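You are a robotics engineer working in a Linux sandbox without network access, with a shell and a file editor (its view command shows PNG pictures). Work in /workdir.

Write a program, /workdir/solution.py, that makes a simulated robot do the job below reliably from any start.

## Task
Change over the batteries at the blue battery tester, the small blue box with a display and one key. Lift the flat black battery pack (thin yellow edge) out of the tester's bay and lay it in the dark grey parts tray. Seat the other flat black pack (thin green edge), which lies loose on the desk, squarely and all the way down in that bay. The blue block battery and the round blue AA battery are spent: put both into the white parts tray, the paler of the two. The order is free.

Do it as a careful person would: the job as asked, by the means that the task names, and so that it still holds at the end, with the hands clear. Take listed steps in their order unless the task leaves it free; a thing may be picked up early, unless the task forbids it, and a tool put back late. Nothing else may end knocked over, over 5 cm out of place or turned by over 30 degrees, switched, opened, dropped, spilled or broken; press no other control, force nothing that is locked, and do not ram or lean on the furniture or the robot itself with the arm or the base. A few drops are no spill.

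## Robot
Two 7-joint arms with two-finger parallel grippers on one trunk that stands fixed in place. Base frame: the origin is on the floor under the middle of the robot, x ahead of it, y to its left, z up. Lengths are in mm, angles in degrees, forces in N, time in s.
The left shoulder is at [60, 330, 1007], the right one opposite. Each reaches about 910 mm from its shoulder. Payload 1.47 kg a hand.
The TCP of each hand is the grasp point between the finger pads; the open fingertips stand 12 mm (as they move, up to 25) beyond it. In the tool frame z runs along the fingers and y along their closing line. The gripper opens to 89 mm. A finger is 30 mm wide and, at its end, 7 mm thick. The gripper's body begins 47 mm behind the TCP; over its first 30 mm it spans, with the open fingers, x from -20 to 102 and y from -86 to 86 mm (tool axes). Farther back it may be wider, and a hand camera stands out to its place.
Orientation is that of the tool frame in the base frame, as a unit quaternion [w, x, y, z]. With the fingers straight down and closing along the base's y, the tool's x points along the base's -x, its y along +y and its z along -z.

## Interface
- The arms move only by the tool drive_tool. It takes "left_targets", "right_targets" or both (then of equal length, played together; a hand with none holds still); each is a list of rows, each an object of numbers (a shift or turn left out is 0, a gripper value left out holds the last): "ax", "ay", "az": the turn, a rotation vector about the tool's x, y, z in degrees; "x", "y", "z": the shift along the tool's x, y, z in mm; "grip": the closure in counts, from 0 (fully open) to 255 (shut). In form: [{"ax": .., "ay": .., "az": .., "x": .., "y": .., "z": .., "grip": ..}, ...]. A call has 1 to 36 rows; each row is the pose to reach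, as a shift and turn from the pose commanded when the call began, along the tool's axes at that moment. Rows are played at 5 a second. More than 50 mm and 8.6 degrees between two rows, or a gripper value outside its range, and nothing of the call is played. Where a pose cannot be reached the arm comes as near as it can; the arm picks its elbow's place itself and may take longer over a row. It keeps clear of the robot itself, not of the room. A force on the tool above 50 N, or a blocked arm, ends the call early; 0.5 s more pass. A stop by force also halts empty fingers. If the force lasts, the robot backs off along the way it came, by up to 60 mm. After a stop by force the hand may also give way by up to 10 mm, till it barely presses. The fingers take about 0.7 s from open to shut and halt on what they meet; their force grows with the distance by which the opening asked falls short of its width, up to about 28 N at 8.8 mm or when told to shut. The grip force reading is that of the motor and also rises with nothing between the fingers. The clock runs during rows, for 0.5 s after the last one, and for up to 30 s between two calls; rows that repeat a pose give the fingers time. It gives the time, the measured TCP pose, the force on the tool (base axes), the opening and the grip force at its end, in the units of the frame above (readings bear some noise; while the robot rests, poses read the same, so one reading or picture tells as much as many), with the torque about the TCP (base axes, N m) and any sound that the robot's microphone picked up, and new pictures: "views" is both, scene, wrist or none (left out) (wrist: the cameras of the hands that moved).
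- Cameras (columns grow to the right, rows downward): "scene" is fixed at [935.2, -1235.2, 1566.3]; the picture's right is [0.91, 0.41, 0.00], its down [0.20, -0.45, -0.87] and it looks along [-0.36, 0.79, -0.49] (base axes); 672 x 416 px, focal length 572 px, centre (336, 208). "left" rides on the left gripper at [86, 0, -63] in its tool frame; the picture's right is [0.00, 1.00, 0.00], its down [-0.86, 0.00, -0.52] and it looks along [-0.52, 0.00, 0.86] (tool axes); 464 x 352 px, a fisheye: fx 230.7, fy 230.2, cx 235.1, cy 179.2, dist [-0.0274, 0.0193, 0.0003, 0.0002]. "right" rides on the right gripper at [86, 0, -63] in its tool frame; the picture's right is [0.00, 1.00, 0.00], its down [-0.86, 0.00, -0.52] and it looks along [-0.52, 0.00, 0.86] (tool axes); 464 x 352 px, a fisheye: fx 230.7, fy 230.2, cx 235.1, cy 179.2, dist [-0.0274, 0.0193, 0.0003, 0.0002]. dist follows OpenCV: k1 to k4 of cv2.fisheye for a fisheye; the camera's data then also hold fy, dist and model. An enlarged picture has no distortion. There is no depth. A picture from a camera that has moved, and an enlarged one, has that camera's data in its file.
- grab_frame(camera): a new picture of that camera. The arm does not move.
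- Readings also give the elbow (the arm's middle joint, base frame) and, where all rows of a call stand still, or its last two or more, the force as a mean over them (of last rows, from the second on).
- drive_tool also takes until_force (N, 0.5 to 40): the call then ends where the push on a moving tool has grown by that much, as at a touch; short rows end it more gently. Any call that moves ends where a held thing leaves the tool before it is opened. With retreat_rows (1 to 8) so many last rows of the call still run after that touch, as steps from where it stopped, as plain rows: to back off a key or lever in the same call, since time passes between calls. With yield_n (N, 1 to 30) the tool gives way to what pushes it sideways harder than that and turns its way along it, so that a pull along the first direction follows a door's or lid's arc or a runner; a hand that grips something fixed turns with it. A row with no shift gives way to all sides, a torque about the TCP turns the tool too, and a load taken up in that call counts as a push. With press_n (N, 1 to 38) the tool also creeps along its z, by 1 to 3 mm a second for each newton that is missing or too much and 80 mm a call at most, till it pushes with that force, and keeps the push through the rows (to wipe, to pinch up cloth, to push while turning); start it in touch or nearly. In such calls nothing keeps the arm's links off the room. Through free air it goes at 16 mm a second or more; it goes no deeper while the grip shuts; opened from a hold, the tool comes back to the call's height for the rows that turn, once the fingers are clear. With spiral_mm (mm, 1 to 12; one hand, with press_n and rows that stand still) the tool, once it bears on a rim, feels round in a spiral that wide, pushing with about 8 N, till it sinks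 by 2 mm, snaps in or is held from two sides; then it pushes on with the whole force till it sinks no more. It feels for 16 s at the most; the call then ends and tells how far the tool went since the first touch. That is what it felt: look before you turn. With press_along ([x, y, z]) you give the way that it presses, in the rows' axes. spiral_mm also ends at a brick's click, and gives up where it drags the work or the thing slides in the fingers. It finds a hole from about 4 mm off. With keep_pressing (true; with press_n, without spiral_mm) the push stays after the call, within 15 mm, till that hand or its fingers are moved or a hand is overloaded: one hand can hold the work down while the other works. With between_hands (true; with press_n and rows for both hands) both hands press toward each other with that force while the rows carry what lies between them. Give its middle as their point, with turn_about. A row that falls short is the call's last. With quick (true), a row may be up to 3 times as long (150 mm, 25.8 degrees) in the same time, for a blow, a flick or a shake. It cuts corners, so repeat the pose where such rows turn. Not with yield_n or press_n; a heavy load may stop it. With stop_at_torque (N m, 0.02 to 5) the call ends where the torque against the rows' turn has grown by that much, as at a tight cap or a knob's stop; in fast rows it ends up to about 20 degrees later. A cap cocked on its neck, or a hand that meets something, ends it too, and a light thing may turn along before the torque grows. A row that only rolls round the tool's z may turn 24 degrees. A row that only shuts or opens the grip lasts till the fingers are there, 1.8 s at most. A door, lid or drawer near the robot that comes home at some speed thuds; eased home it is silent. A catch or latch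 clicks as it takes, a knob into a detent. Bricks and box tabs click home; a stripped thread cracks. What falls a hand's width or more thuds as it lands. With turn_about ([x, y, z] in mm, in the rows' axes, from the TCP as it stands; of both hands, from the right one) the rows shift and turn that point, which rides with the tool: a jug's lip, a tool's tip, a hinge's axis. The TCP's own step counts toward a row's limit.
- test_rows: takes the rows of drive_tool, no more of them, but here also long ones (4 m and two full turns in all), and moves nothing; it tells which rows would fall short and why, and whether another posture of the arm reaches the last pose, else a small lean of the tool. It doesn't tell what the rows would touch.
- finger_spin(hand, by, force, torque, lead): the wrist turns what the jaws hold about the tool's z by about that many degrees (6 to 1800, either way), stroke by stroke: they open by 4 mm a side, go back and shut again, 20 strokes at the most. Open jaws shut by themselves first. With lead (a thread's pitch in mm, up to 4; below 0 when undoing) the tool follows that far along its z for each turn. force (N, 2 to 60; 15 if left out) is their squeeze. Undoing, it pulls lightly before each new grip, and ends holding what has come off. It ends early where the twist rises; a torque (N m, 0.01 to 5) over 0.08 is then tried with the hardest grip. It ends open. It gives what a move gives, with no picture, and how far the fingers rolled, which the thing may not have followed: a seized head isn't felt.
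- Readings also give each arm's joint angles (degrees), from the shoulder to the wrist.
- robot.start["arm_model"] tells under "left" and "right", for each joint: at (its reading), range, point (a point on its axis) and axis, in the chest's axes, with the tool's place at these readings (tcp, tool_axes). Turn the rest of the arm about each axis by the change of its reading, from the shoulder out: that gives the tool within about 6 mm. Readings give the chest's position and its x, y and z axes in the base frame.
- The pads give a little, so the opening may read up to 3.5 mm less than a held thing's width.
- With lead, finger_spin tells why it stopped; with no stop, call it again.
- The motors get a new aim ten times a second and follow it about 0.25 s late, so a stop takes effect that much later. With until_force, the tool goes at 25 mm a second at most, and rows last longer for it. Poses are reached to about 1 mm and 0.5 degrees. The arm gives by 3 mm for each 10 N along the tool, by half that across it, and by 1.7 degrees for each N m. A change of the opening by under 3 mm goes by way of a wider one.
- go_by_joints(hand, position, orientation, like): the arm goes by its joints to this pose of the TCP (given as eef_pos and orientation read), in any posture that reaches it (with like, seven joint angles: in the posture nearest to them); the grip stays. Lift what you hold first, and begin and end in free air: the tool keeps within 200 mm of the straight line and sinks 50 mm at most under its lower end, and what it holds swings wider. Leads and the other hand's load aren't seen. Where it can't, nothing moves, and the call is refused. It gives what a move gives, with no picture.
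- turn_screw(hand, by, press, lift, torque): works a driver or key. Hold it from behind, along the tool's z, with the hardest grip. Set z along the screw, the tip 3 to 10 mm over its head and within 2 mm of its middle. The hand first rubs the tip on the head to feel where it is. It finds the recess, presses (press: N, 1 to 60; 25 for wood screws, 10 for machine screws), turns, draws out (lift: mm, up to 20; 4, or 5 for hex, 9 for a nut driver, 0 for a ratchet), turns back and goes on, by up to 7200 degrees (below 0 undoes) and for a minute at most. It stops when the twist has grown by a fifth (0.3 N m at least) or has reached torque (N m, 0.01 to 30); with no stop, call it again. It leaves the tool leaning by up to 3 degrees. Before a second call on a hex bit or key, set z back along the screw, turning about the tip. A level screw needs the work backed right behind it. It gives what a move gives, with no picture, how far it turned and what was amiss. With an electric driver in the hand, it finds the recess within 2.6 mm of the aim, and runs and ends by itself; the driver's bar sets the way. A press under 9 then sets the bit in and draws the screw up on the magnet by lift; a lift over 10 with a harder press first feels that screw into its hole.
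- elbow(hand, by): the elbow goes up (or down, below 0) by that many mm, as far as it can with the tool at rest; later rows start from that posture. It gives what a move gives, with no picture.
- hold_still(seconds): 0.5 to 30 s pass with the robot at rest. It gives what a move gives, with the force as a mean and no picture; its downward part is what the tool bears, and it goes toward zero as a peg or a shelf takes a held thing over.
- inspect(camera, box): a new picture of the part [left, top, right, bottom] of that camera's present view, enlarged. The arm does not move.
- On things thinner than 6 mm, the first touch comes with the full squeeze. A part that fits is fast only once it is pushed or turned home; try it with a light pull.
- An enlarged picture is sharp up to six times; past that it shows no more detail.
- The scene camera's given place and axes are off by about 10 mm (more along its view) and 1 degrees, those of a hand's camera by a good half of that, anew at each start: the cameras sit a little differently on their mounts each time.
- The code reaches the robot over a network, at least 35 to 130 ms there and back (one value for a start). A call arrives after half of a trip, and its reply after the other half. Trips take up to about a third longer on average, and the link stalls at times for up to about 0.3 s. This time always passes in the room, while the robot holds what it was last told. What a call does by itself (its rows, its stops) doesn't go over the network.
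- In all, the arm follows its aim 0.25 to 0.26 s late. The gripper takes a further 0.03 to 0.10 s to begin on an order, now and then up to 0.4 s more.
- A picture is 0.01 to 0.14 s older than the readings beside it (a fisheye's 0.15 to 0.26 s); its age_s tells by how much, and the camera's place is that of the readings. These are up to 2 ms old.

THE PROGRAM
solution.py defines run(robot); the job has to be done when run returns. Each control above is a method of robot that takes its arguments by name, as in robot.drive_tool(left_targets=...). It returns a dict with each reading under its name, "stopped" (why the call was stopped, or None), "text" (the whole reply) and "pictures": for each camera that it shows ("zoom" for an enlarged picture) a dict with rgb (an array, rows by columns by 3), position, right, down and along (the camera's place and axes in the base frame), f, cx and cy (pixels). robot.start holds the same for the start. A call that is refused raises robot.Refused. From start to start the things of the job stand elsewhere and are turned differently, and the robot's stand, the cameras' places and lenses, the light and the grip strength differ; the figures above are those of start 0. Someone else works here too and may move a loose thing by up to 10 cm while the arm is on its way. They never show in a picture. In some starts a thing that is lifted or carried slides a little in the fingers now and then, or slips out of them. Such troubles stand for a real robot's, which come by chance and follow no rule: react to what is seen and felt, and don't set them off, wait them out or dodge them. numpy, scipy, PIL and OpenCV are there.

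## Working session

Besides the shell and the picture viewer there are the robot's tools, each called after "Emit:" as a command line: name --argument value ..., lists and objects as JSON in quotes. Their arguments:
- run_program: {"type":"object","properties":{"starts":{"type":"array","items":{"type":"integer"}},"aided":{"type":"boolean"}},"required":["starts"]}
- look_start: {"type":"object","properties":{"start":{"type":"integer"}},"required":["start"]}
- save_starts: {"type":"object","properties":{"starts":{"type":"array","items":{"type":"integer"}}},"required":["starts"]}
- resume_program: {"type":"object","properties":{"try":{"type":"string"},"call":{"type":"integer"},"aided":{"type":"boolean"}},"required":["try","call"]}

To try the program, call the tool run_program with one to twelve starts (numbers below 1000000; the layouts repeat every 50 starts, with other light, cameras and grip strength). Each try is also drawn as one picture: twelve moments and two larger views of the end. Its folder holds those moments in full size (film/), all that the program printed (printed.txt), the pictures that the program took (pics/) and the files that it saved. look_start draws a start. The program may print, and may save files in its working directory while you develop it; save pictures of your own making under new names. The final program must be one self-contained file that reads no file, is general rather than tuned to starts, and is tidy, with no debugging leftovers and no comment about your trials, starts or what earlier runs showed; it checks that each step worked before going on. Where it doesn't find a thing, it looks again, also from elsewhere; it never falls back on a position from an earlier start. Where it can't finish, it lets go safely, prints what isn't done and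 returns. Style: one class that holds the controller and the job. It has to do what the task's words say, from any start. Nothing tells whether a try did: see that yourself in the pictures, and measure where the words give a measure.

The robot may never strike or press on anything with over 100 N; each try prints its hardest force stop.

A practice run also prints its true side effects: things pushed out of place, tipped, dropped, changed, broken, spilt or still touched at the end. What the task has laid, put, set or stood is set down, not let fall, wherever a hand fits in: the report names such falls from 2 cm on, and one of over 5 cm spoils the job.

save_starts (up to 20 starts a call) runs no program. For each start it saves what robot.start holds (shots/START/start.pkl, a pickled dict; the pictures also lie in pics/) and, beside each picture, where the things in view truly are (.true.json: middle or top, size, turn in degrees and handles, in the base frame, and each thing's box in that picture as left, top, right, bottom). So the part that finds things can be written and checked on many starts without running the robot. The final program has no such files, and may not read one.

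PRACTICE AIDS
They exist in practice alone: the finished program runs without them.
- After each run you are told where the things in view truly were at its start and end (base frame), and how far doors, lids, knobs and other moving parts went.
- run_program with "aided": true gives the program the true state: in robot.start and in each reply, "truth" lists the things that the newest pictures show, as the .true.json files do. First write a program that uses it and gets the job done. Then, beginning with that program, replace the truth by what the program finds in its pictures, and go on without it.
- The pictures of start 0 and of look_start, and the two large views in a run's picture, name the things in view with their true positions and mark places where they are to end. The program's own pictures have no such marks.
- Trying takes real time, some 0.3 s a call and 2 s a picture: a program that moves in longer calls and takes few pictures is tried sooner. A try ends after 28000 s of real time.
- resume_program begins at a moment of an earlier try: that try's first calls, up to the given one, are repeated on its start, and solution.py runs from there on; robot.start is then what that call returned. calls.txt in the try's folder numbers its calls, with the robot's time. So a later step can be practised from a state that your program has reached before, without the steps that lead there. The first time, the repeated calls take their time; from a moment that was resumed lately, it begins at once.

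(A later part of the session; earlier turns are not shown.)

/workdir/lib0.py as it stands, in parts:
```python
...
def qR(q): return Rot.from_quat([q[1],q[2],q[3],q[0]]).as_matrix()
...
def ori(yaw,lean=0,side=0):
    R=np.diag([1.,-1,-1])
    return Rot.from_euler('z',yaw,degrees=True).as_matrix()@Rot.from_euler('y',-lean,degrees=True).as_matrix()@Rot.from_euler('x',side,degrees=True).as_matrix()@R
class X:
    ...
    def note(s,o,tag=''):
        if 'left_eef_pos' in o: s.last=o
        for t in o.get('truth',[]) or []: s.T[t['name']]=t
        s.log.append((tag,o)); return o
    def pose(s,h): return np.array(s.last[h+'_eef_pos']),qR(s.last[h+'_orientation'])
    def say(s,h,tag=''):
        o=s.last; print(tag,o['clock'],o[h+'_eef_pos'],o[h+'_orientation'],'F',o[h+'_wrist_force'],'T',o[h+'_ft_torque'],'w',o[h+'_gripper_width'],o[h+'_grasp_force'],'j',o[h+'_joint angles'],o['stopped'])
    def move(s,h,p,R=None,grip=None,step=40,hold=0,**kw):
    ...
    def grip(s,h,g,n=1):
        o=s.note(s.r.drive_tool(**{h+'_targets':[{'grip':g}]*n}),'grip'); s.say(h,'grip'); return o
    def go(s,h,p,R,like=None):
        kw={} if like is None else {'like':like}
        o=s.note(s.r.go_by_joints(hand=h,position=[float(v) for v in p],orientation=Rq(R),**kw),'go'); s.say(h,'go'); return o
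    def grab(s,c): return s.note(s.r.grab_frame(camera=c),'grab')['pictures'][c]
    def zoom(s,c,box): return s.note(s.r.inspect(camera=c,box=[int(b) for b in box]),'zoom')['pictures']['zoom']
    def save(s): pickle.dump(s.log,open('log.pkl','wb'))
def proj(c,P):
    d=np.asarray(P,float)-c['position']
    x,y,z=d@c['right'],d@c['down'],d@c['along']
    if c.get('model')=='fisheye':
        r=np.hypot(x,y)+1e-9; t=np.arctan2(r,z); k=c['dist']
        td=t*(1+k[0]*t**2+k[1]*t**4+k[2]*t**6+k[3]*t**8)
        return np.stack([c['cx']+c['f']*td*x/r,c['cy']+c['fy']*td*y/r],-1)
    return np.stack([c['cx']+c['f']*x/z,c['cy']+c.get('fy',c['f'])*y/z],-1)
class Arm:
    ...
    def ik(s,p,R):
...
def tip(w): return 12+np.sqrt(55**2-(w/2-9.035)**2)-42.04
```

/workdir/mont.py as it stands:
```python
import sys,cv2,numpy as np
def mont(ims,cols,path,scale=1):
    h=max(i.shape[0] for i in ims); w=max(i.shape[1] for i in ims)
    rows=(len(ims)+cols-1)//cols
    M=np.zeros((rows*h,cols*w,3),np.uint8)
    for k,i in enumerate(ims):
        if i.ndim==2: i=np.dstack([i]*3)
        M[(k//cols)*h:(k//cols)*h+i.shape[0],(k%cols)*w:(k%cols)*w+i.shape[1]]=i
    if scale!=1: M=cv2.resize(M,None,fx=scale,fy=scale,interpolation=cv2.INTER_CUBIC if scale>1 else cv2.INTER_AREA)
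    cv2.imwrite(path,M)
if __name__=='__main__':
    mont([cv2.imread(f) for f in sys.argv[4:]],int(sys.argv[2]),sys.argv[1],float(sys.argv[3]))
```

```bash
cd /workdir; cat >> lib0.py <<'E'
def goj(x,h,p,R):
    q,e=Arm(x.r.start,h).ik(np.array(p,float),R); print('plan',np.round(q,1),round(e,2))
    return x.go(h,p,R,[float(v) for v in q])
E
cat > e2.py <<'E'
def run(robot):
    x=X(robot); h='right'
    b=np.array(x.T['battery tester bay']['top'])
    goj(x,'left',[420,520,1030],ori(28,0))
    goj(x,h,[620,-130,950],ori(0,15))
    x.grab(h)
    # calibration views
    c0=np.array([b[0]-90,b[1]-30,750])
    for yaw,lean,hh in [(0,25,110),(0,25,200),(50,20,110),(-40,30,110),(0,40,90),(80,20,150)]:
        R=ori(yaw,lean); cam=R@[86,0,-63]; al=R@[-.517,0,.856]
        p=c0-al*(hh+100)-cam
        x.move(h,p,R); c=x.grab(h); u=proj(c,c0)
        x.zoom(h,[u[0]-110,u[1]-130,u[0]+110,u[1]+90])
    # grip map + finger pictures
    goj(x,h,[700,-140,900],ori(0,30))
    for g in [0,40,80,100,120,160,200,230,255]:
        x.grip(h,g)
        if g in(0,100,255): x.grab(h); x.zoom(h,[100,150,370,352])
    # touches
    for g in [90,255]:
      x.grip(h,g)
      for lean in [0,10,20,33]:
        R=ori(0,lean); w=x.last[h+'_gripper_width']
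        p=np.array([690,-140,750.])-R@[-15,0,tip(w)]
        x.move(h,p+[0,0,30],R); x.move(h,p+[0,0,5],R)
        o=x.move(h,p+[0,0,-6],R,step=1,until_force=2)
        print('TOUCH',g,lean,w,np.round(x.pose(h)[0]-p,2),o['text'][:200])
        x.move(h,p+[0,0,30],R)
    x.save()
E
cat lib0.py e2.py > solution.py
```

```text
(no output)
```

Emit:
run_program --starts '[38]' --aided true

```text
start 38: the program ran to its end; ended at 76 s after 71 calls; force stops 0; side effects: none; picture: runs/006_start38/film.png
truly, at the start (base frame, mm): yellow-edged battery pack middle [832.0, -50.0, 767.0], turned -90.0 degrees; grey parts tray top [665.0, -329.0, 751.0], turned 89.0 degrees; green-edged battery pack middle [725.0, 37.0, 753.0], turned 112.0 degrees; battery tester bay top [832.0, -50.0, 764.0], turned -90.0 degrees; block battery middle [716.0, 250.0, 759.0], turned -90.0 degrees; white parts tray top [604.0, 410.0, 751.0], turned 39.0 degrees; aa battery middle [729.0, 126.0, 757.0], turned -132.0 degrees; parts tray middle [604.0, 410.0, 758.0], turned 39.0 degrees
truly, at the end (base frame, mm): yellow-edged battery pack middle [832.0, -50.0, 767.0], turned -90.0 degrees; grey parts tray top [665.0, -329.0, 751.0], turned 89.0 degrees; green-edged battery pack middle [725.0, 37.0, 753.0], turned 112.0 degrees; battery tester bay top [832.0, -50.0, 764.0], turned -90.0 degrees; block battery middle [716.0, 250.0, 759.0], turned -90.0 degrees; white parts tray top [604.0, 410.0, 751.0], turned 39.0 degrees; aa battery middle [729.0, 126.0, 757.0], turned -132.0 degrees; test key middle [795.0, -74.0, 768.0], slid to -0.0 (shut 0.0, open 2.0); battery tester middle [820.0, -50.0, 759.0], turned -90.0 degrees; red circuit board middle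 [815.0, -270.0, 753.0], turned -90.0 degrees; parts tray middle [665.0, -329.0, 758.0], turned 89.0 degrees; tweezer leg middle [828.0, 88.0, 755.0], turned to -0.0 degrees (shut 0.0, open 4.0); pair of tweezers middle [832.0, 101.0, 755.0], turned -134.0 degrees; antistatic brush middle [798.0, -374.0, 758.0], turned -82.0 degrees; inner frame middle [893.0, 107.0, 757.0], turned -123.0 degrees; swivel cap middle [879.0, 149.0, 758.0], turned to -0.0 degrees (shut 0.0, open 360.0)
truly, parts that move: test key slides from 0 (shut) to 2 (open) mm: -0 at the start, -0 to -0 on the way, -0 at the end; tweezer leg turns from 0 (shut) to 4 (open) degrees: -0 at the start, -0 to -0 on the way, -0 at the end; swivel cap turns from 0 (shut) to 360 (open) degrees: -0 at the start, -0 to -0 on the way, -0 at the end; top pedestal drawer slides from 0 (shut) to 455 (open) mm: 0 at the start, 0 to 0 on the way, 0 at the end
33 0.3  0.15] clock: 65.3
left_eef_pos: [420.0, 520.2, 1030.3]
left_orientation: [0.0, 0.97, 0.241, 0.001]
left_wrist_force: [0.5, 0.3, -0.8]
left_ft_torque: [0.0, -0.01, 0.02]
left_gripper_width: 89.1
left_grasp_f
move 66.8 [700.3, -140.3, 804.9] [0.001, 0.996, -0.001, 0.088] F [0.2, 0.2, -0.5] T [0.01, 0.0, -0.05] w 0.0 21.6 j [14.6, 42.3, 3.4, 86.4, -7.9, 42.0, 22.4] None
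move 67.8 [695.9, -140.6, 809.3] [-0.001, 0.985, 0.003, 0.175] F [-0.6, -0.6, -0.1] T [-0.01, -0.01, -0.03] w 0.0 21.7 j [17.8, 36.8, -0.6, 99.2, -12.7, 25.2, 27.8] None
move 68.5 [696.2, -139.3, 783.4] [-0.001, 0.985, -0.001, 0.174] F [0.8, -1.2, 1.1] T [0.02, 0.06, 0.03] w 0.0 21.8 j [18.5, 39.9, -1.3, 98.6, -13.0, 22.9, 29.0] None
move 70.3 [695.5, -139.2, 777.9] [-0.001, 0.985, -0.001, 0.172] F [-0.5, 1.1, 1.1] T [0.01, -0.02, 0.0] w 0.0 22.1 j [18.4, 40.4, -1.3, 98.7, -13.0, 22.4, 29.0] stopped in row 6 (right hand): the force on the tool changed by as much as was asked; the commanded pose now lies on the row's line, as far along as the tool got
TOUCH 255 20 0.0 [-0.31  0.8   0.02] clock: 70.3
left_eef_pos: [420.0, 520.2, 1030.3]
left_orientation: [0.0, 0.97, 0.241, 0.001]
left_wrist_force: [-0.6, -0.5, -0.1]
left_ft_torque: [-0.02, -0.02, 0.0]
left_gripper_width: 89.1
left_gras
move 71.2 [695.5, -140.1, 807.9] [0.002, 0.985, 0.0, 0.174] F [0.7, 0.8, 0.0] T [0.02, 0.03, 0.03] w 0.0 22.0 j [18.5, 37.0, -1.2, 99.1, -12.9, 25.4, 28.5] None
move 72.2 [689.8, -140.8, 808.8] [0.001, 0.959, -0.002, 0.282] F [-1.0, -0.9, 1.3] T [0.05, 0.03, 0.03] w 0.0 21.7 j [30.7, 35.2, -15.8, 110.4, -22.2, 4.7, 42.0] None
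move 73.0 [689.7, -139.5, 783.6] [-0.004, 0.958, 0.004, 0.286] F [-0.1, 0.0, 0.5] T [-0.01, 0.0, 0.02] w 0.0 22.1 j [31.3, 38.8, -16.9, 110.2, -22.3, 0.7, 42.8] None
move 74.9 [689.1, -140.1, 778.7] [-0.003, 0.959, -0.001, 0.284] F [0.3, 0.3, -0.2] T [-0.02, -0.03, 0.03] w 0.0 21.7 j [31.9, 39.5, -17.5, 110.0, -22.0, 0.5, 43.5] stopped in row 7 (right hand): the force on the tool changed by as much as was asked; the commanded pose now lies on the row's line, as far along as the tool got
TOUCH 255 33 0.0 [-0.29 -0.1   0.22] clock: 74.9
left_eef_pos: [420.0, 520.2, 1030.3]
left_orientation: [0.0, 0.97, 0.241, 0.001]
left_wrist_force: [-0.1, 0.0, -0.2]
left_ft_torque: [0.03, 0.01, 0.02]
left_gripper_width: 89.1
left_grasp_
move 75.8 [689.9, -138.9, 807.8] [0.004, 0.958, 0.0, 0.286] F [0.2, -0.4, -0.5] T [-0.01, -0.02, -0.01] w 0.0 21.6 j [32.1, 35.6, -17.2, 110.4, -22.1, 4.2, 42.3] None
```

```bash
cd /workdir; grep -a "^TOUCH" runs/006_start38/printed.txt | cut -c1-60; grep -a "^grip" runs/006_start38/printed.txt | sed 's/.*T \[[^]]*\]//; s/ j .*//' | tr '\n' ';'; cat > t.py <<'E'
from lib0 import *
from mont import mont
np.set_printoptions(suppress=True,linewidth=200,precision=2)
L=pickle.load(open('runs/006_start38/log.pkl','rb'))
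last=None; ims=[]
print()
for tag,o in L:
    if 'right_eef_pos' in o: last=o
    for k,c in o['pictures'].items():
        if k=='zoom': ims.append(c['rgb'][...,::-1])
        if k=='right':
            R=qR(last['right_orientation']); p=np.array(last['right_eef_pos'])
            C=np.stack([c['right'],c['down'],c['along']],1)
            C0=np.array([[0,1,0],[-.856,0,-.517],[-.517,0,.856]]).T
            print(tag,list(o.keys())[:3],R.T@(c['position']-p),Rot.from_matrix(R.T@C@C0.T).as_rotvec(degrees=True))
mont(ims,3,'v/a.png')
E
python3 t.py
```

```text
TOUCH 90 0 57.1 [-0.4  -0.4   0.32] clock: 37.2
TOUCH 90 10 57.1 [0.34 0.2  0.34] clock: 42.0
TOUCH 90 20 57.1 [0.62 0.2  0.28] clock: 46.7
TOUCH 90 33 57.1 [0.97 0.1  0.5 ] clock: 51.9
TOUCH 255 0 0.0 [0.6  0.3  0.29] clock: 59.1
TOUCH 255 10 0.0 [0.33 0.3  0.15] clock: 65.3
TOUCH 255 20 0.0 [-0.31  0.8   0.02] clock: 70.3
TOUCH 255 33 0.0 [-0.29 -0.1   0.22] clock: 74.9
 w 88.7 0.1; w 75.0 0.1; w 60.6 0.1; w 53.9 0.0; w 46.9 0.0; w 32.7 0.0; w 18.8 0.0; w 8.0 0.1; w 0.0 22.1; w 57.1 0.0; w 0.0 22.1;
start ['stopped', 'text', 'clock'] [ 85.6   0.9 -63.8] [-0.07  0.05  0.09]
grab ['stopped', 'text', 'taken'] [ 86.71  -0.6  -63.44] [ 0.11 -0.06  0.16]
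grab ['stopped', 'text', 'taken'] [ 86.77  -1.18 -63.29] [0.09 0.02 0.19]
grab ['stopped', 'text', 'taken'] [ 87.39  -1.2  -62.89] [-0.01 -0.14  0.17]
grab ['stopped', 'text', 'taken'] [ 87.37  -0.29 -63.16] [0.03 0.01 0.14]
grab ['stopped', 'text', 'taken'] [ 86.39  -1.   -63.8 ] [-0.07 -0.19  0.05]
grab ['stopped', 'text', 'taken'] [ 87.23  -0.82 -63.18] [-0.   -0.13  0.18]
grab ['stopped', 'text', 'taken'] [ 87.55   0.29 -63.69] [-0.    0.09  0.04]
grab ['stopped', 'text', 'taken'] [ 87.02  -1.16 -63.25] [ 0.   -0.04  0.14]
grab ['stopped', 'text', 'taken'] [ 87.02  -1.16 -63.25] [ 0.01 -0.04  0.14]
grab ['stopped', 'text', 'taken'] [ 87.02  -1.16 -63.25] [ 0.01 -0.04  0.14]
```

View /workdir/v/a.png

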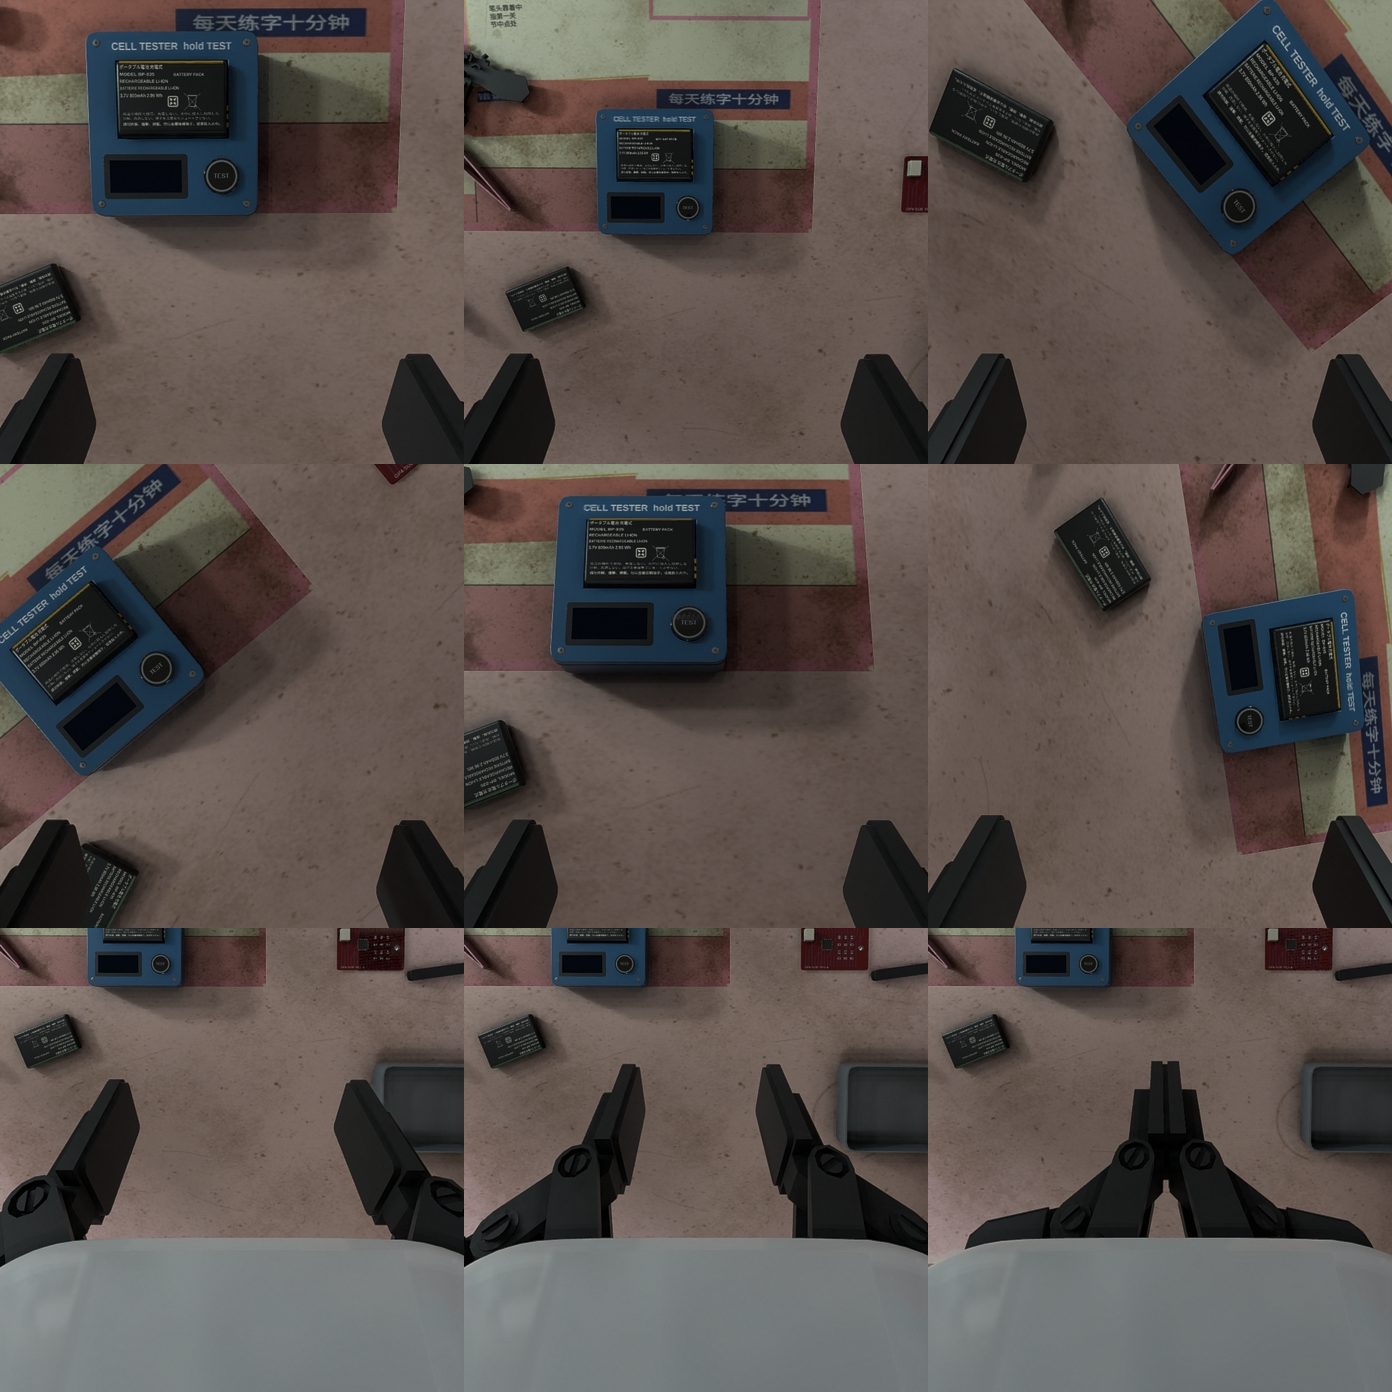

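```bash
cd /workdir; cat > cal_test.py <<'E'
from lib0 import *
import sys
from scipy.optimize import least_squares
np.set_printoptions(suppress=True,linewidth=200,precision=2)
L=pickle.load(open(sys.argv[1]+'/log.pkl','rb'))
last=None; V=[]
C0=np.array([[0,1,0],[-.856,0,-.517],[-.517,0,.856]]).T; U,_,W=np.linalg.svd(C0); C0=U@W
for tag,o in L:
    if 'right_eef_pos' in o: last=o
    if 'zoom' in o['pictures']:
        c=dict(o['pictures']['zoom']); R=qR(last['right_orientation']); p=np.array(last['right_eef_pos'])
        c['A']=(c['position'],np.stack([c['right'],c['down'],c['along']],1)); c['B']=(p+R@[86,0,-63],R@C0); V.append(c)
V=V[:7]
def ortho(c,x0,y0,n,res,z):
    g=np.stack(np.meshgrid(x0+np.arange(n)*res,y0+np.arange(n)*res,indexing='ij'),-1); P=np.dstack([g,np.full((n,n),z)])
    u=proj(c,P).astype(np.float32); return cv2.remap(c['rgb'],u[...,0],u[...,1],cv2.INTER_CUBIC)
x0,y0,res=620,-230,.4
O=[cv2.cvtColor(ortho(c,x0,y0,800,res,760),cv2.COLOR_RGB2GRAY).astype(np.float32) for c in V]
O=[o-cv2.GaussianBlur(o,(0,0),6) for o in O]
pts=cv2.goodFeaturesToTrack(cv2.GaussianBlur(O[0],(0,0),1),400,.003,12)[:,0].astype(int)
obs=[]
for k,(u,v) in enumerate(pts):
    if min(u,v)<60 or max(u,v)>740: continue
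    T=O[0][v-12:v+13,u-12:u+13]; tr=[]
    for i,o in enumerate(O):
        m=cv2.matchTemplate(o[v-57:v+58,u-57:u+58],T,cv2.TM_CCOEFF_NORMED); _,s,_,(a,b)=cv2.minMaxLoc(m)
        if s<.8 or not(0<a<90 and 0<b<90): continue
        da=.5*(m[b,a-1]-m[b,a+1])/(m[b,a-1]-2*s+m[b,a+1]); db=.5*(m[b-1,a]-m[b+1,a])/(m[b-1,a]-2*s+m[b+1,a])
        P=np.array([x0+(v+b+db-45)*res,y0+(u+a+da-45)*res,760]); px=proj(V[i],P)
        tr.append((i,np.array([(px[0]-V[i]['cx'])/V[i]['f'],(px[1]-V[i]['cy'])/V[i]['f'],1])))
    if len(tr)>=4: obs.append(tr)
print(len(obs))
pi=np.array([k for k,t in enumerate(obs) for _ in t]); ci=np.array([i for t in obs for i,_ in t]); D=np.array([d for t in obs for _,d in t])
def resid(x,mode,full=False):
    Ps=np.array([c[mode][0] for c in V]); Cs=np.array([c[mode][1] for c in V])
    Ps=Ps+Cs@x[:3]; Cs=Cs@Rot.from_rotvec(x[3:6],degrees=True).as_matrix()
    Dd=D.copy()
    if len(x)==7: Dd[:,:2]*=1+x[6]/100
    d=np.einsum('nij,nj->ni',Cs[ci],Dd); d/=np.linalg.norm(d,axis=1)[:,None]
    M=np.eye(3)-d[:,:,None]*d[:,None,:]; A=np.zeros((len(obs),3,3)); b=np.zeros((len(obs),3))
    np.add.at(A,pi,M); np.add.at(b,pi,np.einsum('nij,nj->ni',M,Ps[ci]))
    X=np.linalg.solve(A,b[...,None])[...,0]; r=np.einsum('nij,nj->ni',M,X[pi]-Ps[ci])
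    return (r,X) if full else r.ravel()
for mode in 'AB':
  for n in (6,7):
    s=least_squares(resid,np.zeros(n),args=(mode,),loss='cauchy',f_scale=.15); r,X=resid(s.x,mode,True)
    e=np.linalg.norm(r,axis=1); print(mode,s.x,'med',np.median(e).round(3),[np.median(e[ci==i]).round(2) for i in range(len(V))],'desk',np.median(X[X[:,2]<753,2]).round(2),'top',np.median(X[(X[:,2]>769.5),2]).round(2))
E
python3 cal_test.py runs/006_start38
```

```text
328
A [ -2.77   0.49 -12.13  -0.6    0.27   0.22] med 0.907 [np.float64(1.09), np.float64(0.31), np.float64(0.72), np.float64(0.86), np.float64(1.49), np.float64(0.6), np.float64(0.38)] desk 751.31 top 773.97
A [ -2.1    0.6  -15.16  -0.55   0.11   0.2   -2.1 ] med 0.802 [np.float64(0.95), np.float64(0.46), np.float64(0.64), np.float64(0.88), np.float64(1.54), np.float64(0.48), np.float64(0.24)] desk 748.67 top 774.14
B [-2.23  2.32 -9.07 -0.19  0.27  0.49] med 0.964 [np.float64(1.43), np.float64(0.41), np.float64(0.61), np.float64(0.99), np.float64(1.17), np.float64(0.77), np.float64(0.29)] desk 752.11 top 772.51
B [ -2.64   1.65 -14.89  -0.32   0.24   0.44  -1.9 ] med 0.954 [np.float64(1.04), np.float64(0.28), np.float64(0.79), np.float64(1.43), np.float64(1.2), np.float64(0.28), np.float64(0.29)] desk 749.34 top 774.3
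```

```bash
cd /workdir; cat >> cal_test.py <<'E'
def resid2(x,mode,full=False):
    n=len(V); y=x[10:].reshape(n,6)
    Ps=np.array([c[mode][0] for c in V]); Cs=np.array([c[mode][1] for c in V])
    Ps=Ps+Cs@x[:3]+y[:,:3]; Cs=Rot.from_rotvec(y[:,3:],degrees=True).as_matrix()@Cs@Rot.from_rotvec(x[3:6],degrees=True).as_matrix()
    Dd=D.copy(); r2=(D[:,:2]**2).sum(1)[:,None]
    Dd[:,:2]*=1+x[6]/100+x[7]/100*r2; Dd[:,:2]+=x[8:10]/100
    d=np.einsum('nij,nj->ni',Cs[ci],Dd); d/=np.linalg.norm(d,axis=1)[:,None]
    M=np.eye(3)-d[:,:,None]*d[:,None,:]; A=np.zeros((len(obs),3,3)); b=np.zeros((len(obs),3))
    np.add.at(A,pi,M); np.add.at(b,pi,np.einsum('nij,nj->ni',M,Ps[ci]))
    X=np.linalg.solve(A,b[...,None])[...,0]; r=np.einsum('nij,nj->ni',M,X[pi]-Ps[ci])
    return (r,X) if full else np.r_[r.ravel(),(y*[.05,.05,.05,.15,.15,.15]).ravel(),x[6:10]*.01]
for mode in 'AB':
    s=least_squares(resid2,np.zeros(10+6*len(V)),args=(mode,),loss='cauchy',f_scale=.15); r,X=resid2(s.x,mode,True)
    e=np.linalg.norm(r,axis=1); print(mode,s.x[:10],'med',np.median(e).round(3),'desk',np.median(X[X[:,2]<756,2]).round(2),'top',np.median(X[(X[:,2]>769.5),2]).round(2))
    print(s.x[10:].reshape(-1,6))
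for c in V: print(c['f'],c['cx'],c['cy'],c['age_s'])
E
python3 cal_test.py runs/006_start38 | tail -24; head -20 runs/006_start38/printed.txt | cut -c1-220
```

```text
B [ -2.64   1.65 -14.89  -0.32   0.24   0.44  -1.9 ] med 0.954 [np.float64(1.04), np.float64(0.28), np.float64(0.79), np.float64(1.43), np.float64(1.2), np.float64(0.28), np.float64(0.29)] desk 749.34 top 774.3
A [ -1.61   0.26 204.97  -3.93  -1.8   -0.59   0.    -0.     0.     0.  ] med 0.0 desk nan top nan
[[ -0.19   1.06   0.44   0.    -0.     0.  ]
 [-10.11  -0.83 -88.79  -0.     0.     0.  ]
 [  0.79   1.16   0.31   0.    -0.     0.  ]
 [ -0.57  -0.41  -0.59  -0.     0.     0.  ]
 [ -0.44   0.21  21.82  -0.     0.     0.  ]
 [ -0.25  -6.52 -39.99  -0.     0.    -0.  ]
 [  3.41  60.   -36.99  -0.    -0.    -0.  ]]
B [ -1.25   0.32 204.97  -5.45  -2.22  -1.41   0.    -0.     0.    -0.  ] med 0.0 desk 755.56 top nan
[[  0.29   1.46   0.29   0.     0.    -0.  ]
 [ -9.38  -0.87 -88.86  -0.     0.    -0.  ]
 [  0.72   0.96   0.28   0.    -0.     0.  ]
 [ -0.9   -0.24  -0.4   -0.     0.    -0.  ]
 [ -0.37  -0.02  21.86   0.    -0.     0.  ]
 [ -0.37  -6.57 -39.14  -0.     0.    -0.  ]
 [  3.81  59.92 -36.98   0.    -0.    -0.  ]]
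389.1 232.1 281.3 0.231
389.1 227.1 281.5 0.244
389.1 234.6 281.5 0.237
388.2 226.9 283.8 0.25
388.2 229.6 283.8 0.232
389.8 234.6 279.1 0.235
264.2 232.1 102.3 0.25
plan [-2.79e+01 -1.38e+01 -0.00e+00  1.21e+02  0.00e+00  7.28e+01  1.00e-01] 0.0
go 3.6 [419.8, 520.6, 1030.3] [0.0, 0.97, 0.242, 0.0] F [-0.9, 0.0, -0.1] T [0.03, 0.03, 0.01] w 89.1 0.0 j [-28.2, -13.9, 0.3, 121.0, 0.1, 72.8, 0.0] None
plan [ 22.   15.   -0.8 105.3  -7.2  45.9  25.6] 0.0
go 6.7 [620.1, -129.6, 949.9] [0.001, 0.992, 0.001, 0.129] F [-0.2, 0.0, 0.2] T [0.0, -0.01, 0.02] w 88.7 0.1 j [20.0, 15.1, 1.3, 105.1, -7.9, 46.3, 26.0] None
move 8.3 [712.7, -81.3, 865.5] [0.0, 0.976, -0.002, 0.218] F [1.0, 0.3, -0.6] T [0.02, -0.07, 0.02] w 88.7 0.0 j [24.8, 36.2, -2.9, 92.0, -16.0, 29.4, 35.6] None
move 9.8 [722.6, -79.7, 954.7] [-0.003, 0.976, 0.002, 0.217] F [-0.2, 0.2, 0.4] T [-0.03, 0.0, 0.0] w 88.7 0.1 j [23.4, 31.9, -0.8, 83.6, -13.1, 41.9, 30.6] None
move 12.0 [730.4, -94.8, 867.8] [-0.072, 0.894, 0.415, 0.156] F [1.0, -0.6, -0.5] T [0.03, -0.01, -0.03] w 88.7 0.0 j [1.9, 43.4, 20.7, 79.7, -4.6, 42.2, -31.6] None
move 15.1 [712.4, -54.2, 863.1] [0.089, 0.907, -0.329, 0.246] F [-0.3, 0.0, -0.3] T [0.03, 0.02, -0.01] w 88.7 0.1 j [45.8, 49.0, -23.8, 72.6, -13.8, 51.4, 78.8] None
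move 17.1 [686.8, -79.8, 833.1] [0.0, 0.941, -0.001, 0.339] F [0.2, 0.3, 0.1] T [0.02, 0.05, 0.0] w 88.7 0.1 j [45.2, 36.8, -27.3, 108.2, -34.3, 2.7, 61.9] None
move 20.1 [740.9, -91.6, 907.1] [-0.113, 0.755, 0.632, 0.133] F [-0.2, -0.9, 0.0] T [-0.01, -0.03, -0.01] w 88.7 0.0 j [-8.3, 57.9, 45.8, 56.3, -21.3, 66.6, -55.7] None
plan [ 22.2  26.   -5.3 105.  -18.3  21.4  33.5] 0.0
go 22.8 [699.7, -140.1, 900.1] [0.0, 0.966, 0.0, 0.26] F [0.8, -1.0, 0.7] T [0.03, 0.04, 0.04] w 88.7 0.0 j [21.4, 25.9, -4.5, 105.1, -19.2, 21.4, 34.1] None
grip 23.5 [700.0, -139.8, 899.9] [0.0, 0.966, 0.001, 0.259] F [-0.7, 0.5, -0.4] T [0.01, 0.01, 0.0] w 88.7 0.1 j [21.4, 26.0, -4.4, 105.0, -19.2, 21.5, 34.0] None
grip 24.6 [700.0, -139.8, 899.9] [0.0, 0.966, 0.001, 0.259] F [-0.1, -0.4, 0.3] T [-0.02, 0.0, 0.03] w 75.0 0.1 j [21.4, 26.0, -4.4, 105.0, -19.2, 21.5, 34.0] None
grip 25.6 [700.0, -139.8, 899.9] [0.0, 0.966, 0.001, 0.259] F [-0.3, -0.3, 0.0] T [-0.02, 0.03, -0.01] w 60.6 0.1 j [21.4, 26.0, -4.4, 105.0, -19.2, 21.5, 34.0] None
grip 26.6 [700.0, -139.8, 899.9] [0.0, 0.966, 0.001, 0.259] F [0.0, 0.1, 0.2] T [0.0, -0.04, -0.02] w 53.9 0.0 j [21.4, 26.0, -4.4, 105.0, -19.2, 21.5, 34.0] None
grip 27.7 [700.0, -139.8, 900.0] [0.0, 0.966, 0.001, 0.259] F [-0.3, -1.1, -0.8] T [0.04, 0.01, -0.01] w 46.9 0.0 j [21.4, 26.0, -4.4, 105.0, -19.2, 21.5, 34.0] None
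grip 28.6 [700.0, -139.8, 899.9] [0.0, 0.966, 0.001, 0.259] F [0.5, -0.8, -0.5] T [0.0, 0.0, 0.02] w 32.7 0.0 j [21.4, 26.0, -4.4, 105.0, -19.2, 21.5, 34.0] None
grip 29.6 [700.0, -139.8, 899.9] [0.0, 0.966, 0.001, 0.259] F [0.2, -0.2, -0.4] T [0.0, 0.03, -0.01] w 18.8 0.0 j [21.4, 26.0, -4.4, 105.0, -19.2, 21.5, 34.0] None
grip 30.6 [700.0, -139.8, 900.0] [0.0, 0.966, 0.001, 0.259] F [-0.3, -0.3, 0.3] T [0.01, -0.04, -0.01] w 8.0 0.1 j [21.4, 26.0, -4.4, 105.0, -19.2, 21.5, 34.0] None
numpy/_core/fromnumeric.py:3860: RuntimeWarning: Mean of empty slice.
  return _methods._mean(a, axis=axis, dtype=dtype,
numpy/_core/_methods.py:144: RuntimeWarning: invalid value encountered in scalar divide
  ret = ret.dtype.type(ret / rcount)
```

```bash
cd /workdir; sed -i "s|r=np.einsum('nij,nj->ni',M,X\[pi\]-Ps\[ci\])|r=np.einsum('nij,nj->ni',M,X[pi]-Ps[ci])*200/np.linalg.norm(X[pi]-Ps[ci],axis=1)[:,None]|; /^for c in V: print/d" cal_test.py; python3 cal_test.py runs/006_start38 2>&1| cut -c1-150
```

```text
numpy/_core/fromnumeric.py:3860: RuntimeWarning: Mean o
  return _methods._mean(a, axis=axis, dtype=dtype,
numpy/_core/_methods.py:144: RuntimeWarning: invalid va
  ret = ret.dtype.type(ret / rcount)
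328
A [ -2.65   0.55 -12.79  -0.59   0.23   0.23] med 0.763 [np.float64(0.93), np.float64(0.2), np.float64(0.61), np.float64(0.72), np.float64(1.4), np.fl
A [ -1.39   1.12 -17.9   -0.45  -0.07   0.21  -3.3 ] med 0.653 [np.float64(0.69), np.float64(0.52), np.float64(0.45), np.float64(0.8), np.float64(1.51
B [-2.24  2.27 -9.59 -0.19  0.26  0.48] med 0.845 [np.float64(1.22), np.float64(0.25), np.float64(0.55), np.float64(0.86), np.float64(1.08), np.float6
B [ -2.15   1.86 -16.11  -0.28   0.14   0.47  -2.67] med 0.799 [np.float64(0.89), np.float64(0.3), np.float64(0.62), np.float64(1.16), np.float64(1.16
A [  82214.72    4710.43 -506249.42       0.47      -9.22       0.7     -100.        -0.        -0.         0.  ] med 0.0 desk 731.39 top nan
[[ 0.   -0.   -0.   -0.   -0.    0.  ]
 [-0.   -0.   -0.   -0.    0.    0.  ]
 [ 0.   -0.   -0.   -0.   -0.    0.  ]
 [-0.   -0.   -0.   -0.    0.   -0.  ]
 [-0.   -0.   -0.   -0.    0.   -0.  ]
 [ 0.   -0.   -0.   -0.   -0.    0.  ]
 [ 0.    0.    0.    0.01 -0.   -0.  ]]
B [  87574.46    8357.13 -530466.04       0.8       -9.38       1.09    -100.        -0.         0.        -0.  ] med 0.0 desk 729.57 top nan
[[ 0. -0. -0. -0. -0.  0.]
 [-0. -0. -0. -0.  0.  0.]
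 [-0. -0.  0. -0. -0.  0.]
 [-0. -0. -0. -0.  0. -0.]
 [-0. -0. -0. -0.  0. -0.]
 [ 0. -0. -0. -0. -0.  0.]
 [ 0.  0.  0.  0. -0. -0.]]
```

```bash
cd /workdir; sed -i "s|x\[6:10\]\*.01\]|x[6:10]*.01,x[:6]*.001]|; s|s=least_squares(resid2,np.zeros(10+6\*len(V)),args=(mode,),loss='cauchy',f_scale=.15)|bd=np.r_[[15]*3,[2]*3,[3,3,.01,.01],[3]*6*len(V)]; s=least_squares(resid2,np.zeros(10+6*len(V)),args=(mode,),loss='cauchy',f_scale=.3,bounds=(-bd,bd),max_nfev=60)|" cal_test.py; cat >> cal_test.py <<'E'
print(np.percentile(e,[10,25,50,75,90]))
from mont import mont
ims=[ortho(c,x0,y0,800,res,760)[...,::-1].copy() for c in V[:6]]
for n,(i,k) in enumerate(zip(ci,pi)):
    if i<6:
        c=V[i]; d=c['A'][1]@D[n]; P=c['position']+d*(760-c['position'][2])/d[2]
        cv2.circle(ims[i],(int((P[1]-y0)/res),int((P[0]-x0)/res)),4,(0,255,0) if e[n]<.3 else (0,0,255),-1)
mont(ims,3,'v/a.png',.6)
E
python3 cal_test.py runs/006_start38 2>&1| cut -c1-150 | tail -17
```

```text
A [ -1.7    1.48 -15.    -2.    -0.68   1.53  -3.    -3.    -0.01  -0.01] med 0.074 desk 752.82 top 776.03
[[-1.8  -0.89  1.08 -0.37  1.42 -0.11]
 [ 3.   -1.63 -3.   -0.32  1.64 -0.05]
 [-1.26 -2.93  0.7   1.52  1.75  0.01]
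 [-1.3   1.15 -0.51 -1.66  2.41  0.02]
 [-3.    3.    3.   -0.88  1.06 -0.12]
 [ 3.   -3.   -0.53  2.08  2.75 -0.13]
 [-2.75 -1.75 -0.05  0.39  1.07 -0.14]]
B [ -2.03   0.97 -15.    -2.    -0.87   1.5   -3.    -3.    -0.01  -0.01] med 0.074 desk 753.01 top 775.99
[[-2.27 -0.45  1.14 -0.31  1.16 -0.12]
 [ 3.   -1.36 -3.   -0.36  1.54 -0.1 ]
 [-1.24 -2.93  1.    1.55  1.43  0.01]
 [-1.74  1.66 -0.28 -1.49  2.57  0.03]
 [-3.    3.    3.   -0.84  0.99 -0.18]
 [ 2.87 -3.    0.65  2.28  2.31 -0.  ]
 [-2.96 -1.42 -0.14  0.36  0.9  -0.16]]
[0.02 0.04 0.07 1.73 4.24]
```

View /workdir/v/a.png

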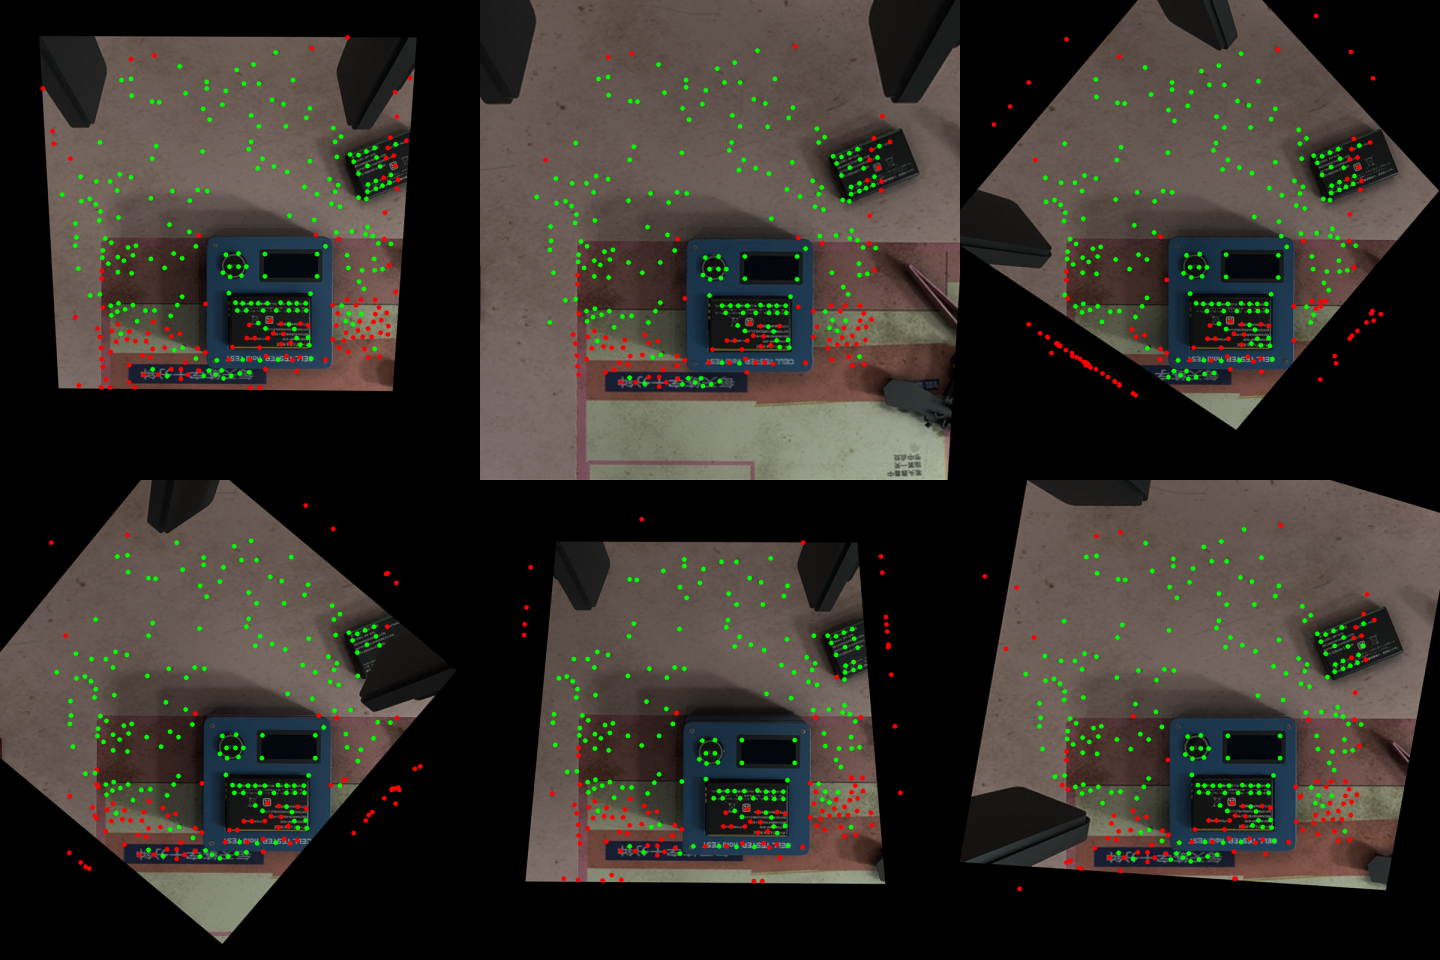

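```bash
cd /workdir; python3 - <<'E'
s=open('cal_test.py').read()
s=s.replace("        if s<.8 or not(0<a<90 and 0<b<90): continue\n","        if s<.85 or not(0<a<90 and 0<b<90) or not OK[i][v+b-45,u+a-45] or not OK[0][v,u]: continue\n")
s=s.replace("O=[o-cv2","OK=[cv2.erode((o>0).astype(np.uint8),np.ones((41,41))) for o in O]\nO=[o-cv2")
s=s.replace("def resid2","""for th in (1.5,1):
    s=least_squares(resid,np.zeros(6),args=('A',),loss='cauchy',f_scale=.3); r,X=resid(s.x,'A',True); e=np.linalg.norm(r,axis=1)
    bad=set(pi[e>th]); obs=[t for k,t in enumerate(obs) if k not in bad]
    pi=np.array([k for k,t in enumerate(obs) for _ in t]); ci=np.array([i for t in obs for i,_ in t]); D=np.array([d for t in obs for _,d in t])
for mode in 'AB':
  for n in (6,7):
    s=least_squares(resid,np.zeros(n),args=(mode,),loss='cauchy',f_scale=.3); r,X=resid(s.x,mode,True)
    e=np.linalg.norm(r,axis=1); print(mode,len(obs),s.x,'med',np.median(e).round(3),np.array([np.median(e[ci==i]) for i in range(len(V))]),'desk',np.median(X[X[:,2]<756,2]).round(2),'top',np.median(X[(X[:,2]>769.5),2]).round(2))
def resid2""")
open('cal_test.py','w').write(s)
E
python3 cal_test.py runs/006_start38 2>&1| cut -c1-150 | tail -21
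```

```text
A 54 [ -2.83   0.79 -13.85  -0.53   0.25   0.2 ] med 0.226 [0.31 0.15 0.28 0.54 0.9  0.14 0.11] desk 754.62 top 775.51
A 54 [ -2.01   0.77 -15.69  -0.5    0.07   0.16  -1.89] med 0.206 [0.32 0.12 0.25 0.58 0.81 0.12 0.09] desk 755.13 top 775.16
B 54 [ -2.81   1.87 -12.77  -0.27   0.27   0.46] med 0.26 [0.63 0.17 0.32 0.76 0.66 0.17 0.12] desk 754.8 top 775.54
B 54 [ -2.23   1.85 -14.59  -0.26   0.14   0.43  -1.63] med 0.296 [0.6  0.1  0.36 0.8  0.57 0.19 0.11] desk 754.23 top 775.48
A [ -1.93   3.05 -10.2   -0.07   0.03   0.06  -1.57  -0.25   0.01   0.01] med 0.026 desk 752.49 top 772.66
[[ 0.67 -0.37  1.17 -0.08  0.02 -0.06]
 [-0.29 -0.18 -0.03 -0.09  0.06  0.  ]
 [ 0.14  0.02  0.71  0.05 -0.02  0.04]
 [ 0.07 -0.18 -1.34 -0.09  0.13  0.09]
 [ 0.37  0.27 -0.64  0.28  0.14  0.09]
 [-0.11  0.1  -0.49  0.07  0.07 -0.09]
 [-0.87  0.34  0.61 -0.08 -0.16 -0.03]]
B [-2.05  2.86 -9.81 -0.08  0.14  0.23 -1.49 -0.21  0.01  0.01] med 0.026 desk 751.34 top 771.68
[[ 0.48 -0.34  0.94  0.01 -0.13 -0.08]
 [ 0.13  0.05 -0.3  -0.1   0.05 -0.06]
 [ 0.23 -0.18  0.52  0.    0.01 -0.  ]
 [-0.09 -0.25 -1.32  0.    0.21  0.11]
 [ 0.37  0.11 -0.67  0.22  0.15  0.09]
 [-0.23  0.15  0.16  0.04  0.08 -0.  ]
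 [-0.91  0.47  0.61 -0.11 -0.21 -0.03]]
[0.01 0.02 0.03 0.04 0.06]
```

```bash
cd /workdir; sed -i "s|o=s.last; print(tag,|o=s.last; print(tag,file=open('dbg.txt','a'),end=' ');print(|; s|o\[h+'_joint angles'\],o\['stopped'\])|o[h+'_joint angles'],o['stopped'],file=open('dbg.txt','a'))|; s|; print('plan',np.round(q,1),round(e,2))||" lib0.py
cat > e3.py <<'E'
def run(robot):
    x=X(robot); h='right'
    b=np.array(x.T['battery tester bay']['top'])
    goj(x,'left',[420,520,1030],ori(28,0))
    goj(x,h,[620,-130,950],ori(0,15))
    c0=np.array([b[0]-90,b[1]-30,750])
    for yaw,lean,hh in [(0,25,110),(0,25,200),(50,20,110),(-40,30,110),(0,40,90),(80,20,150),(0,25,110),(0,30,60),(-20,20,130),(20,35,130)]:
        R=ori(yaw,lean); cam=R@[86,0,-63]; al=R@[-.517,0,.856]
        p=c0-al*(hh+100)-cam
        x.move(h,p,R); x.note(robot.hold_still(seconds=1.0)); x.say(h,'rest'); c=x.grab(h); u=proj(c,c0)
        x.zoom(h,[u[0]-110,u[1]-130,u[0]+110,u[1]+90])
    R=ori(0,33); w=58
    def at(z,w): return np.array([b[0],b[1],z])-R@[-15,0,tip(w)]
    goj(x,h,at(768,53)+[-30,0,80],R)
    x.move(h,at(768,53)+[0,0,12],R,grip=(88.9-w)/.351,hold=2)
    x.zoom(h,[160,100,310,250])
    x.move(h,at(768,53)+[0,0,-5],R,step=1,until_force=2)
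    print('touch',x.pose(h)[0]-at(768,w))
    x.move(h,x.pose(h)[0]-R[:,2]*(tip(53)-tip(w))+[0,0,.3],R,hold=1)
    x.grip(h,255); x.say(h); x.zoom(h,[160,100,310,250])
    x.move(h,x.pose(h)[0]+[0,0,10],R,step=3,hold=2); x.zoom(h,[160,100,310,250])
    x.move(h,x.pose(h)[0]+[-70,0,30],R,hold=2); x.zoom(h,[160,100,310,250]); x.zoom(h,[135,20,335,220])
    print(x.last['right_gripper_width'],x.T['yellow-edged battery pack'])
    x.save()
E
cat lib0.py e3.py > solution.py
```

```text
(no output)
```

Emit:
run_program --starts '[38]' --aided true

```text
start 38: the program ran to its end; ended at 57 s after 54 calls; force stops 0; side effects: battery spare is still touched; picture: runs/007_start38/film.png
truly, at the start (base frame, mm): yellow-edged battery pack middle [832.0, -50.0, 767.0], turned -90.0 degrees; grey parts tray top [665.0, -329.0, 751.0], turned 89.0 degrees; green-edged battery pack middle [725.0, 37.0, 753.0], turned 112.0 degrees; battery tester bay top [832.0, -50.0, 764.0], turned -90.0 degrees; block battery middle [716.0, 250.0, 759.0], turned -90.0 degrees; white parts tray top [604.0, 410.0, 751.0], turned 39.0 degrees; aa battery middle [729.0, 126.0, 757.0], turned -132.0 degrees; parts tray middle [604.0, 410.0, 758.0], turned 39.0 degrees
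truly, at the end (base frame, mm): yellow-edged battery pack middle [763.0, -50.0, 807.0], turned -90.0 degrees; grey parts tray top [665.0, -329.0, 751.0], turned 89.0 degrees; green-edged battery pack middle [725.0, 37.0, 753.0], turned 112.0 degrees; battery tester bay top [832.0, -50.0, 764.0], turned -90.0 degrees; block battery middle [716.0, 250.0, 759.0], turned -90.0 degrees; white parts tray top [604.0, 410.0, 751.0], turned 39.0 degrees; aa battery middle [729.0, 126.0, 757.0], turned -132.0 degrees; test key middle [795.0, -74.0, 768.0], slid to -0.0 (shut 0.0, open 2.0); battery tester middle [820.0, -50.0, 759.0], turned -90.0 degrees; tweezer leg middle [828.0, 88.0, 755.0], turned to -0.0 degrees (shut 0.0, open 4.0); pair of tweezers middle [832.0, 101.0, 755.0], turned -134.0 degrees; inner frame middle [893.0, 107.0, 757.0], turned -123.0 degrees; red circuit board middle [815.0, -270.0, 753.0], turned -90.0 degrees; swivel cap middle [879.0, 149.0, 758.0], turned to -0.0 degrees (shut 0.0, open 360.0); red screwdriver middle [931.0, 178.0, 757.0], turned -151.0 degrees; small button middle [972.0, 127.0, 753.0], turned -90.0 degrees
truly, parts that move: test key slides from 0 (shut) to 2 (open) mm: -0 at the start, -0 to -0 on the way, -0 at the end; tweezer leg turns from 0 (shut) to 4 (open) degrees: -0 at the start, -0 to -0 on the way, -0 at the end; swivel cap turns from 0 (shut) to 360 (open) degrees: -0 at the start, -0 to -0 on the way, -0 at the end
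touch [-0.72913456  0.3         0.24355137]
52.6 {'name': 'yellow-edged battery pack', 'centre': [763.0, -50.0, 807.0], 'size': [53.0, 35.0, 7.0], 'yaw': -90.0, 'tilt': 0, 'foot_top_z': [803.0, 811.0]}
```

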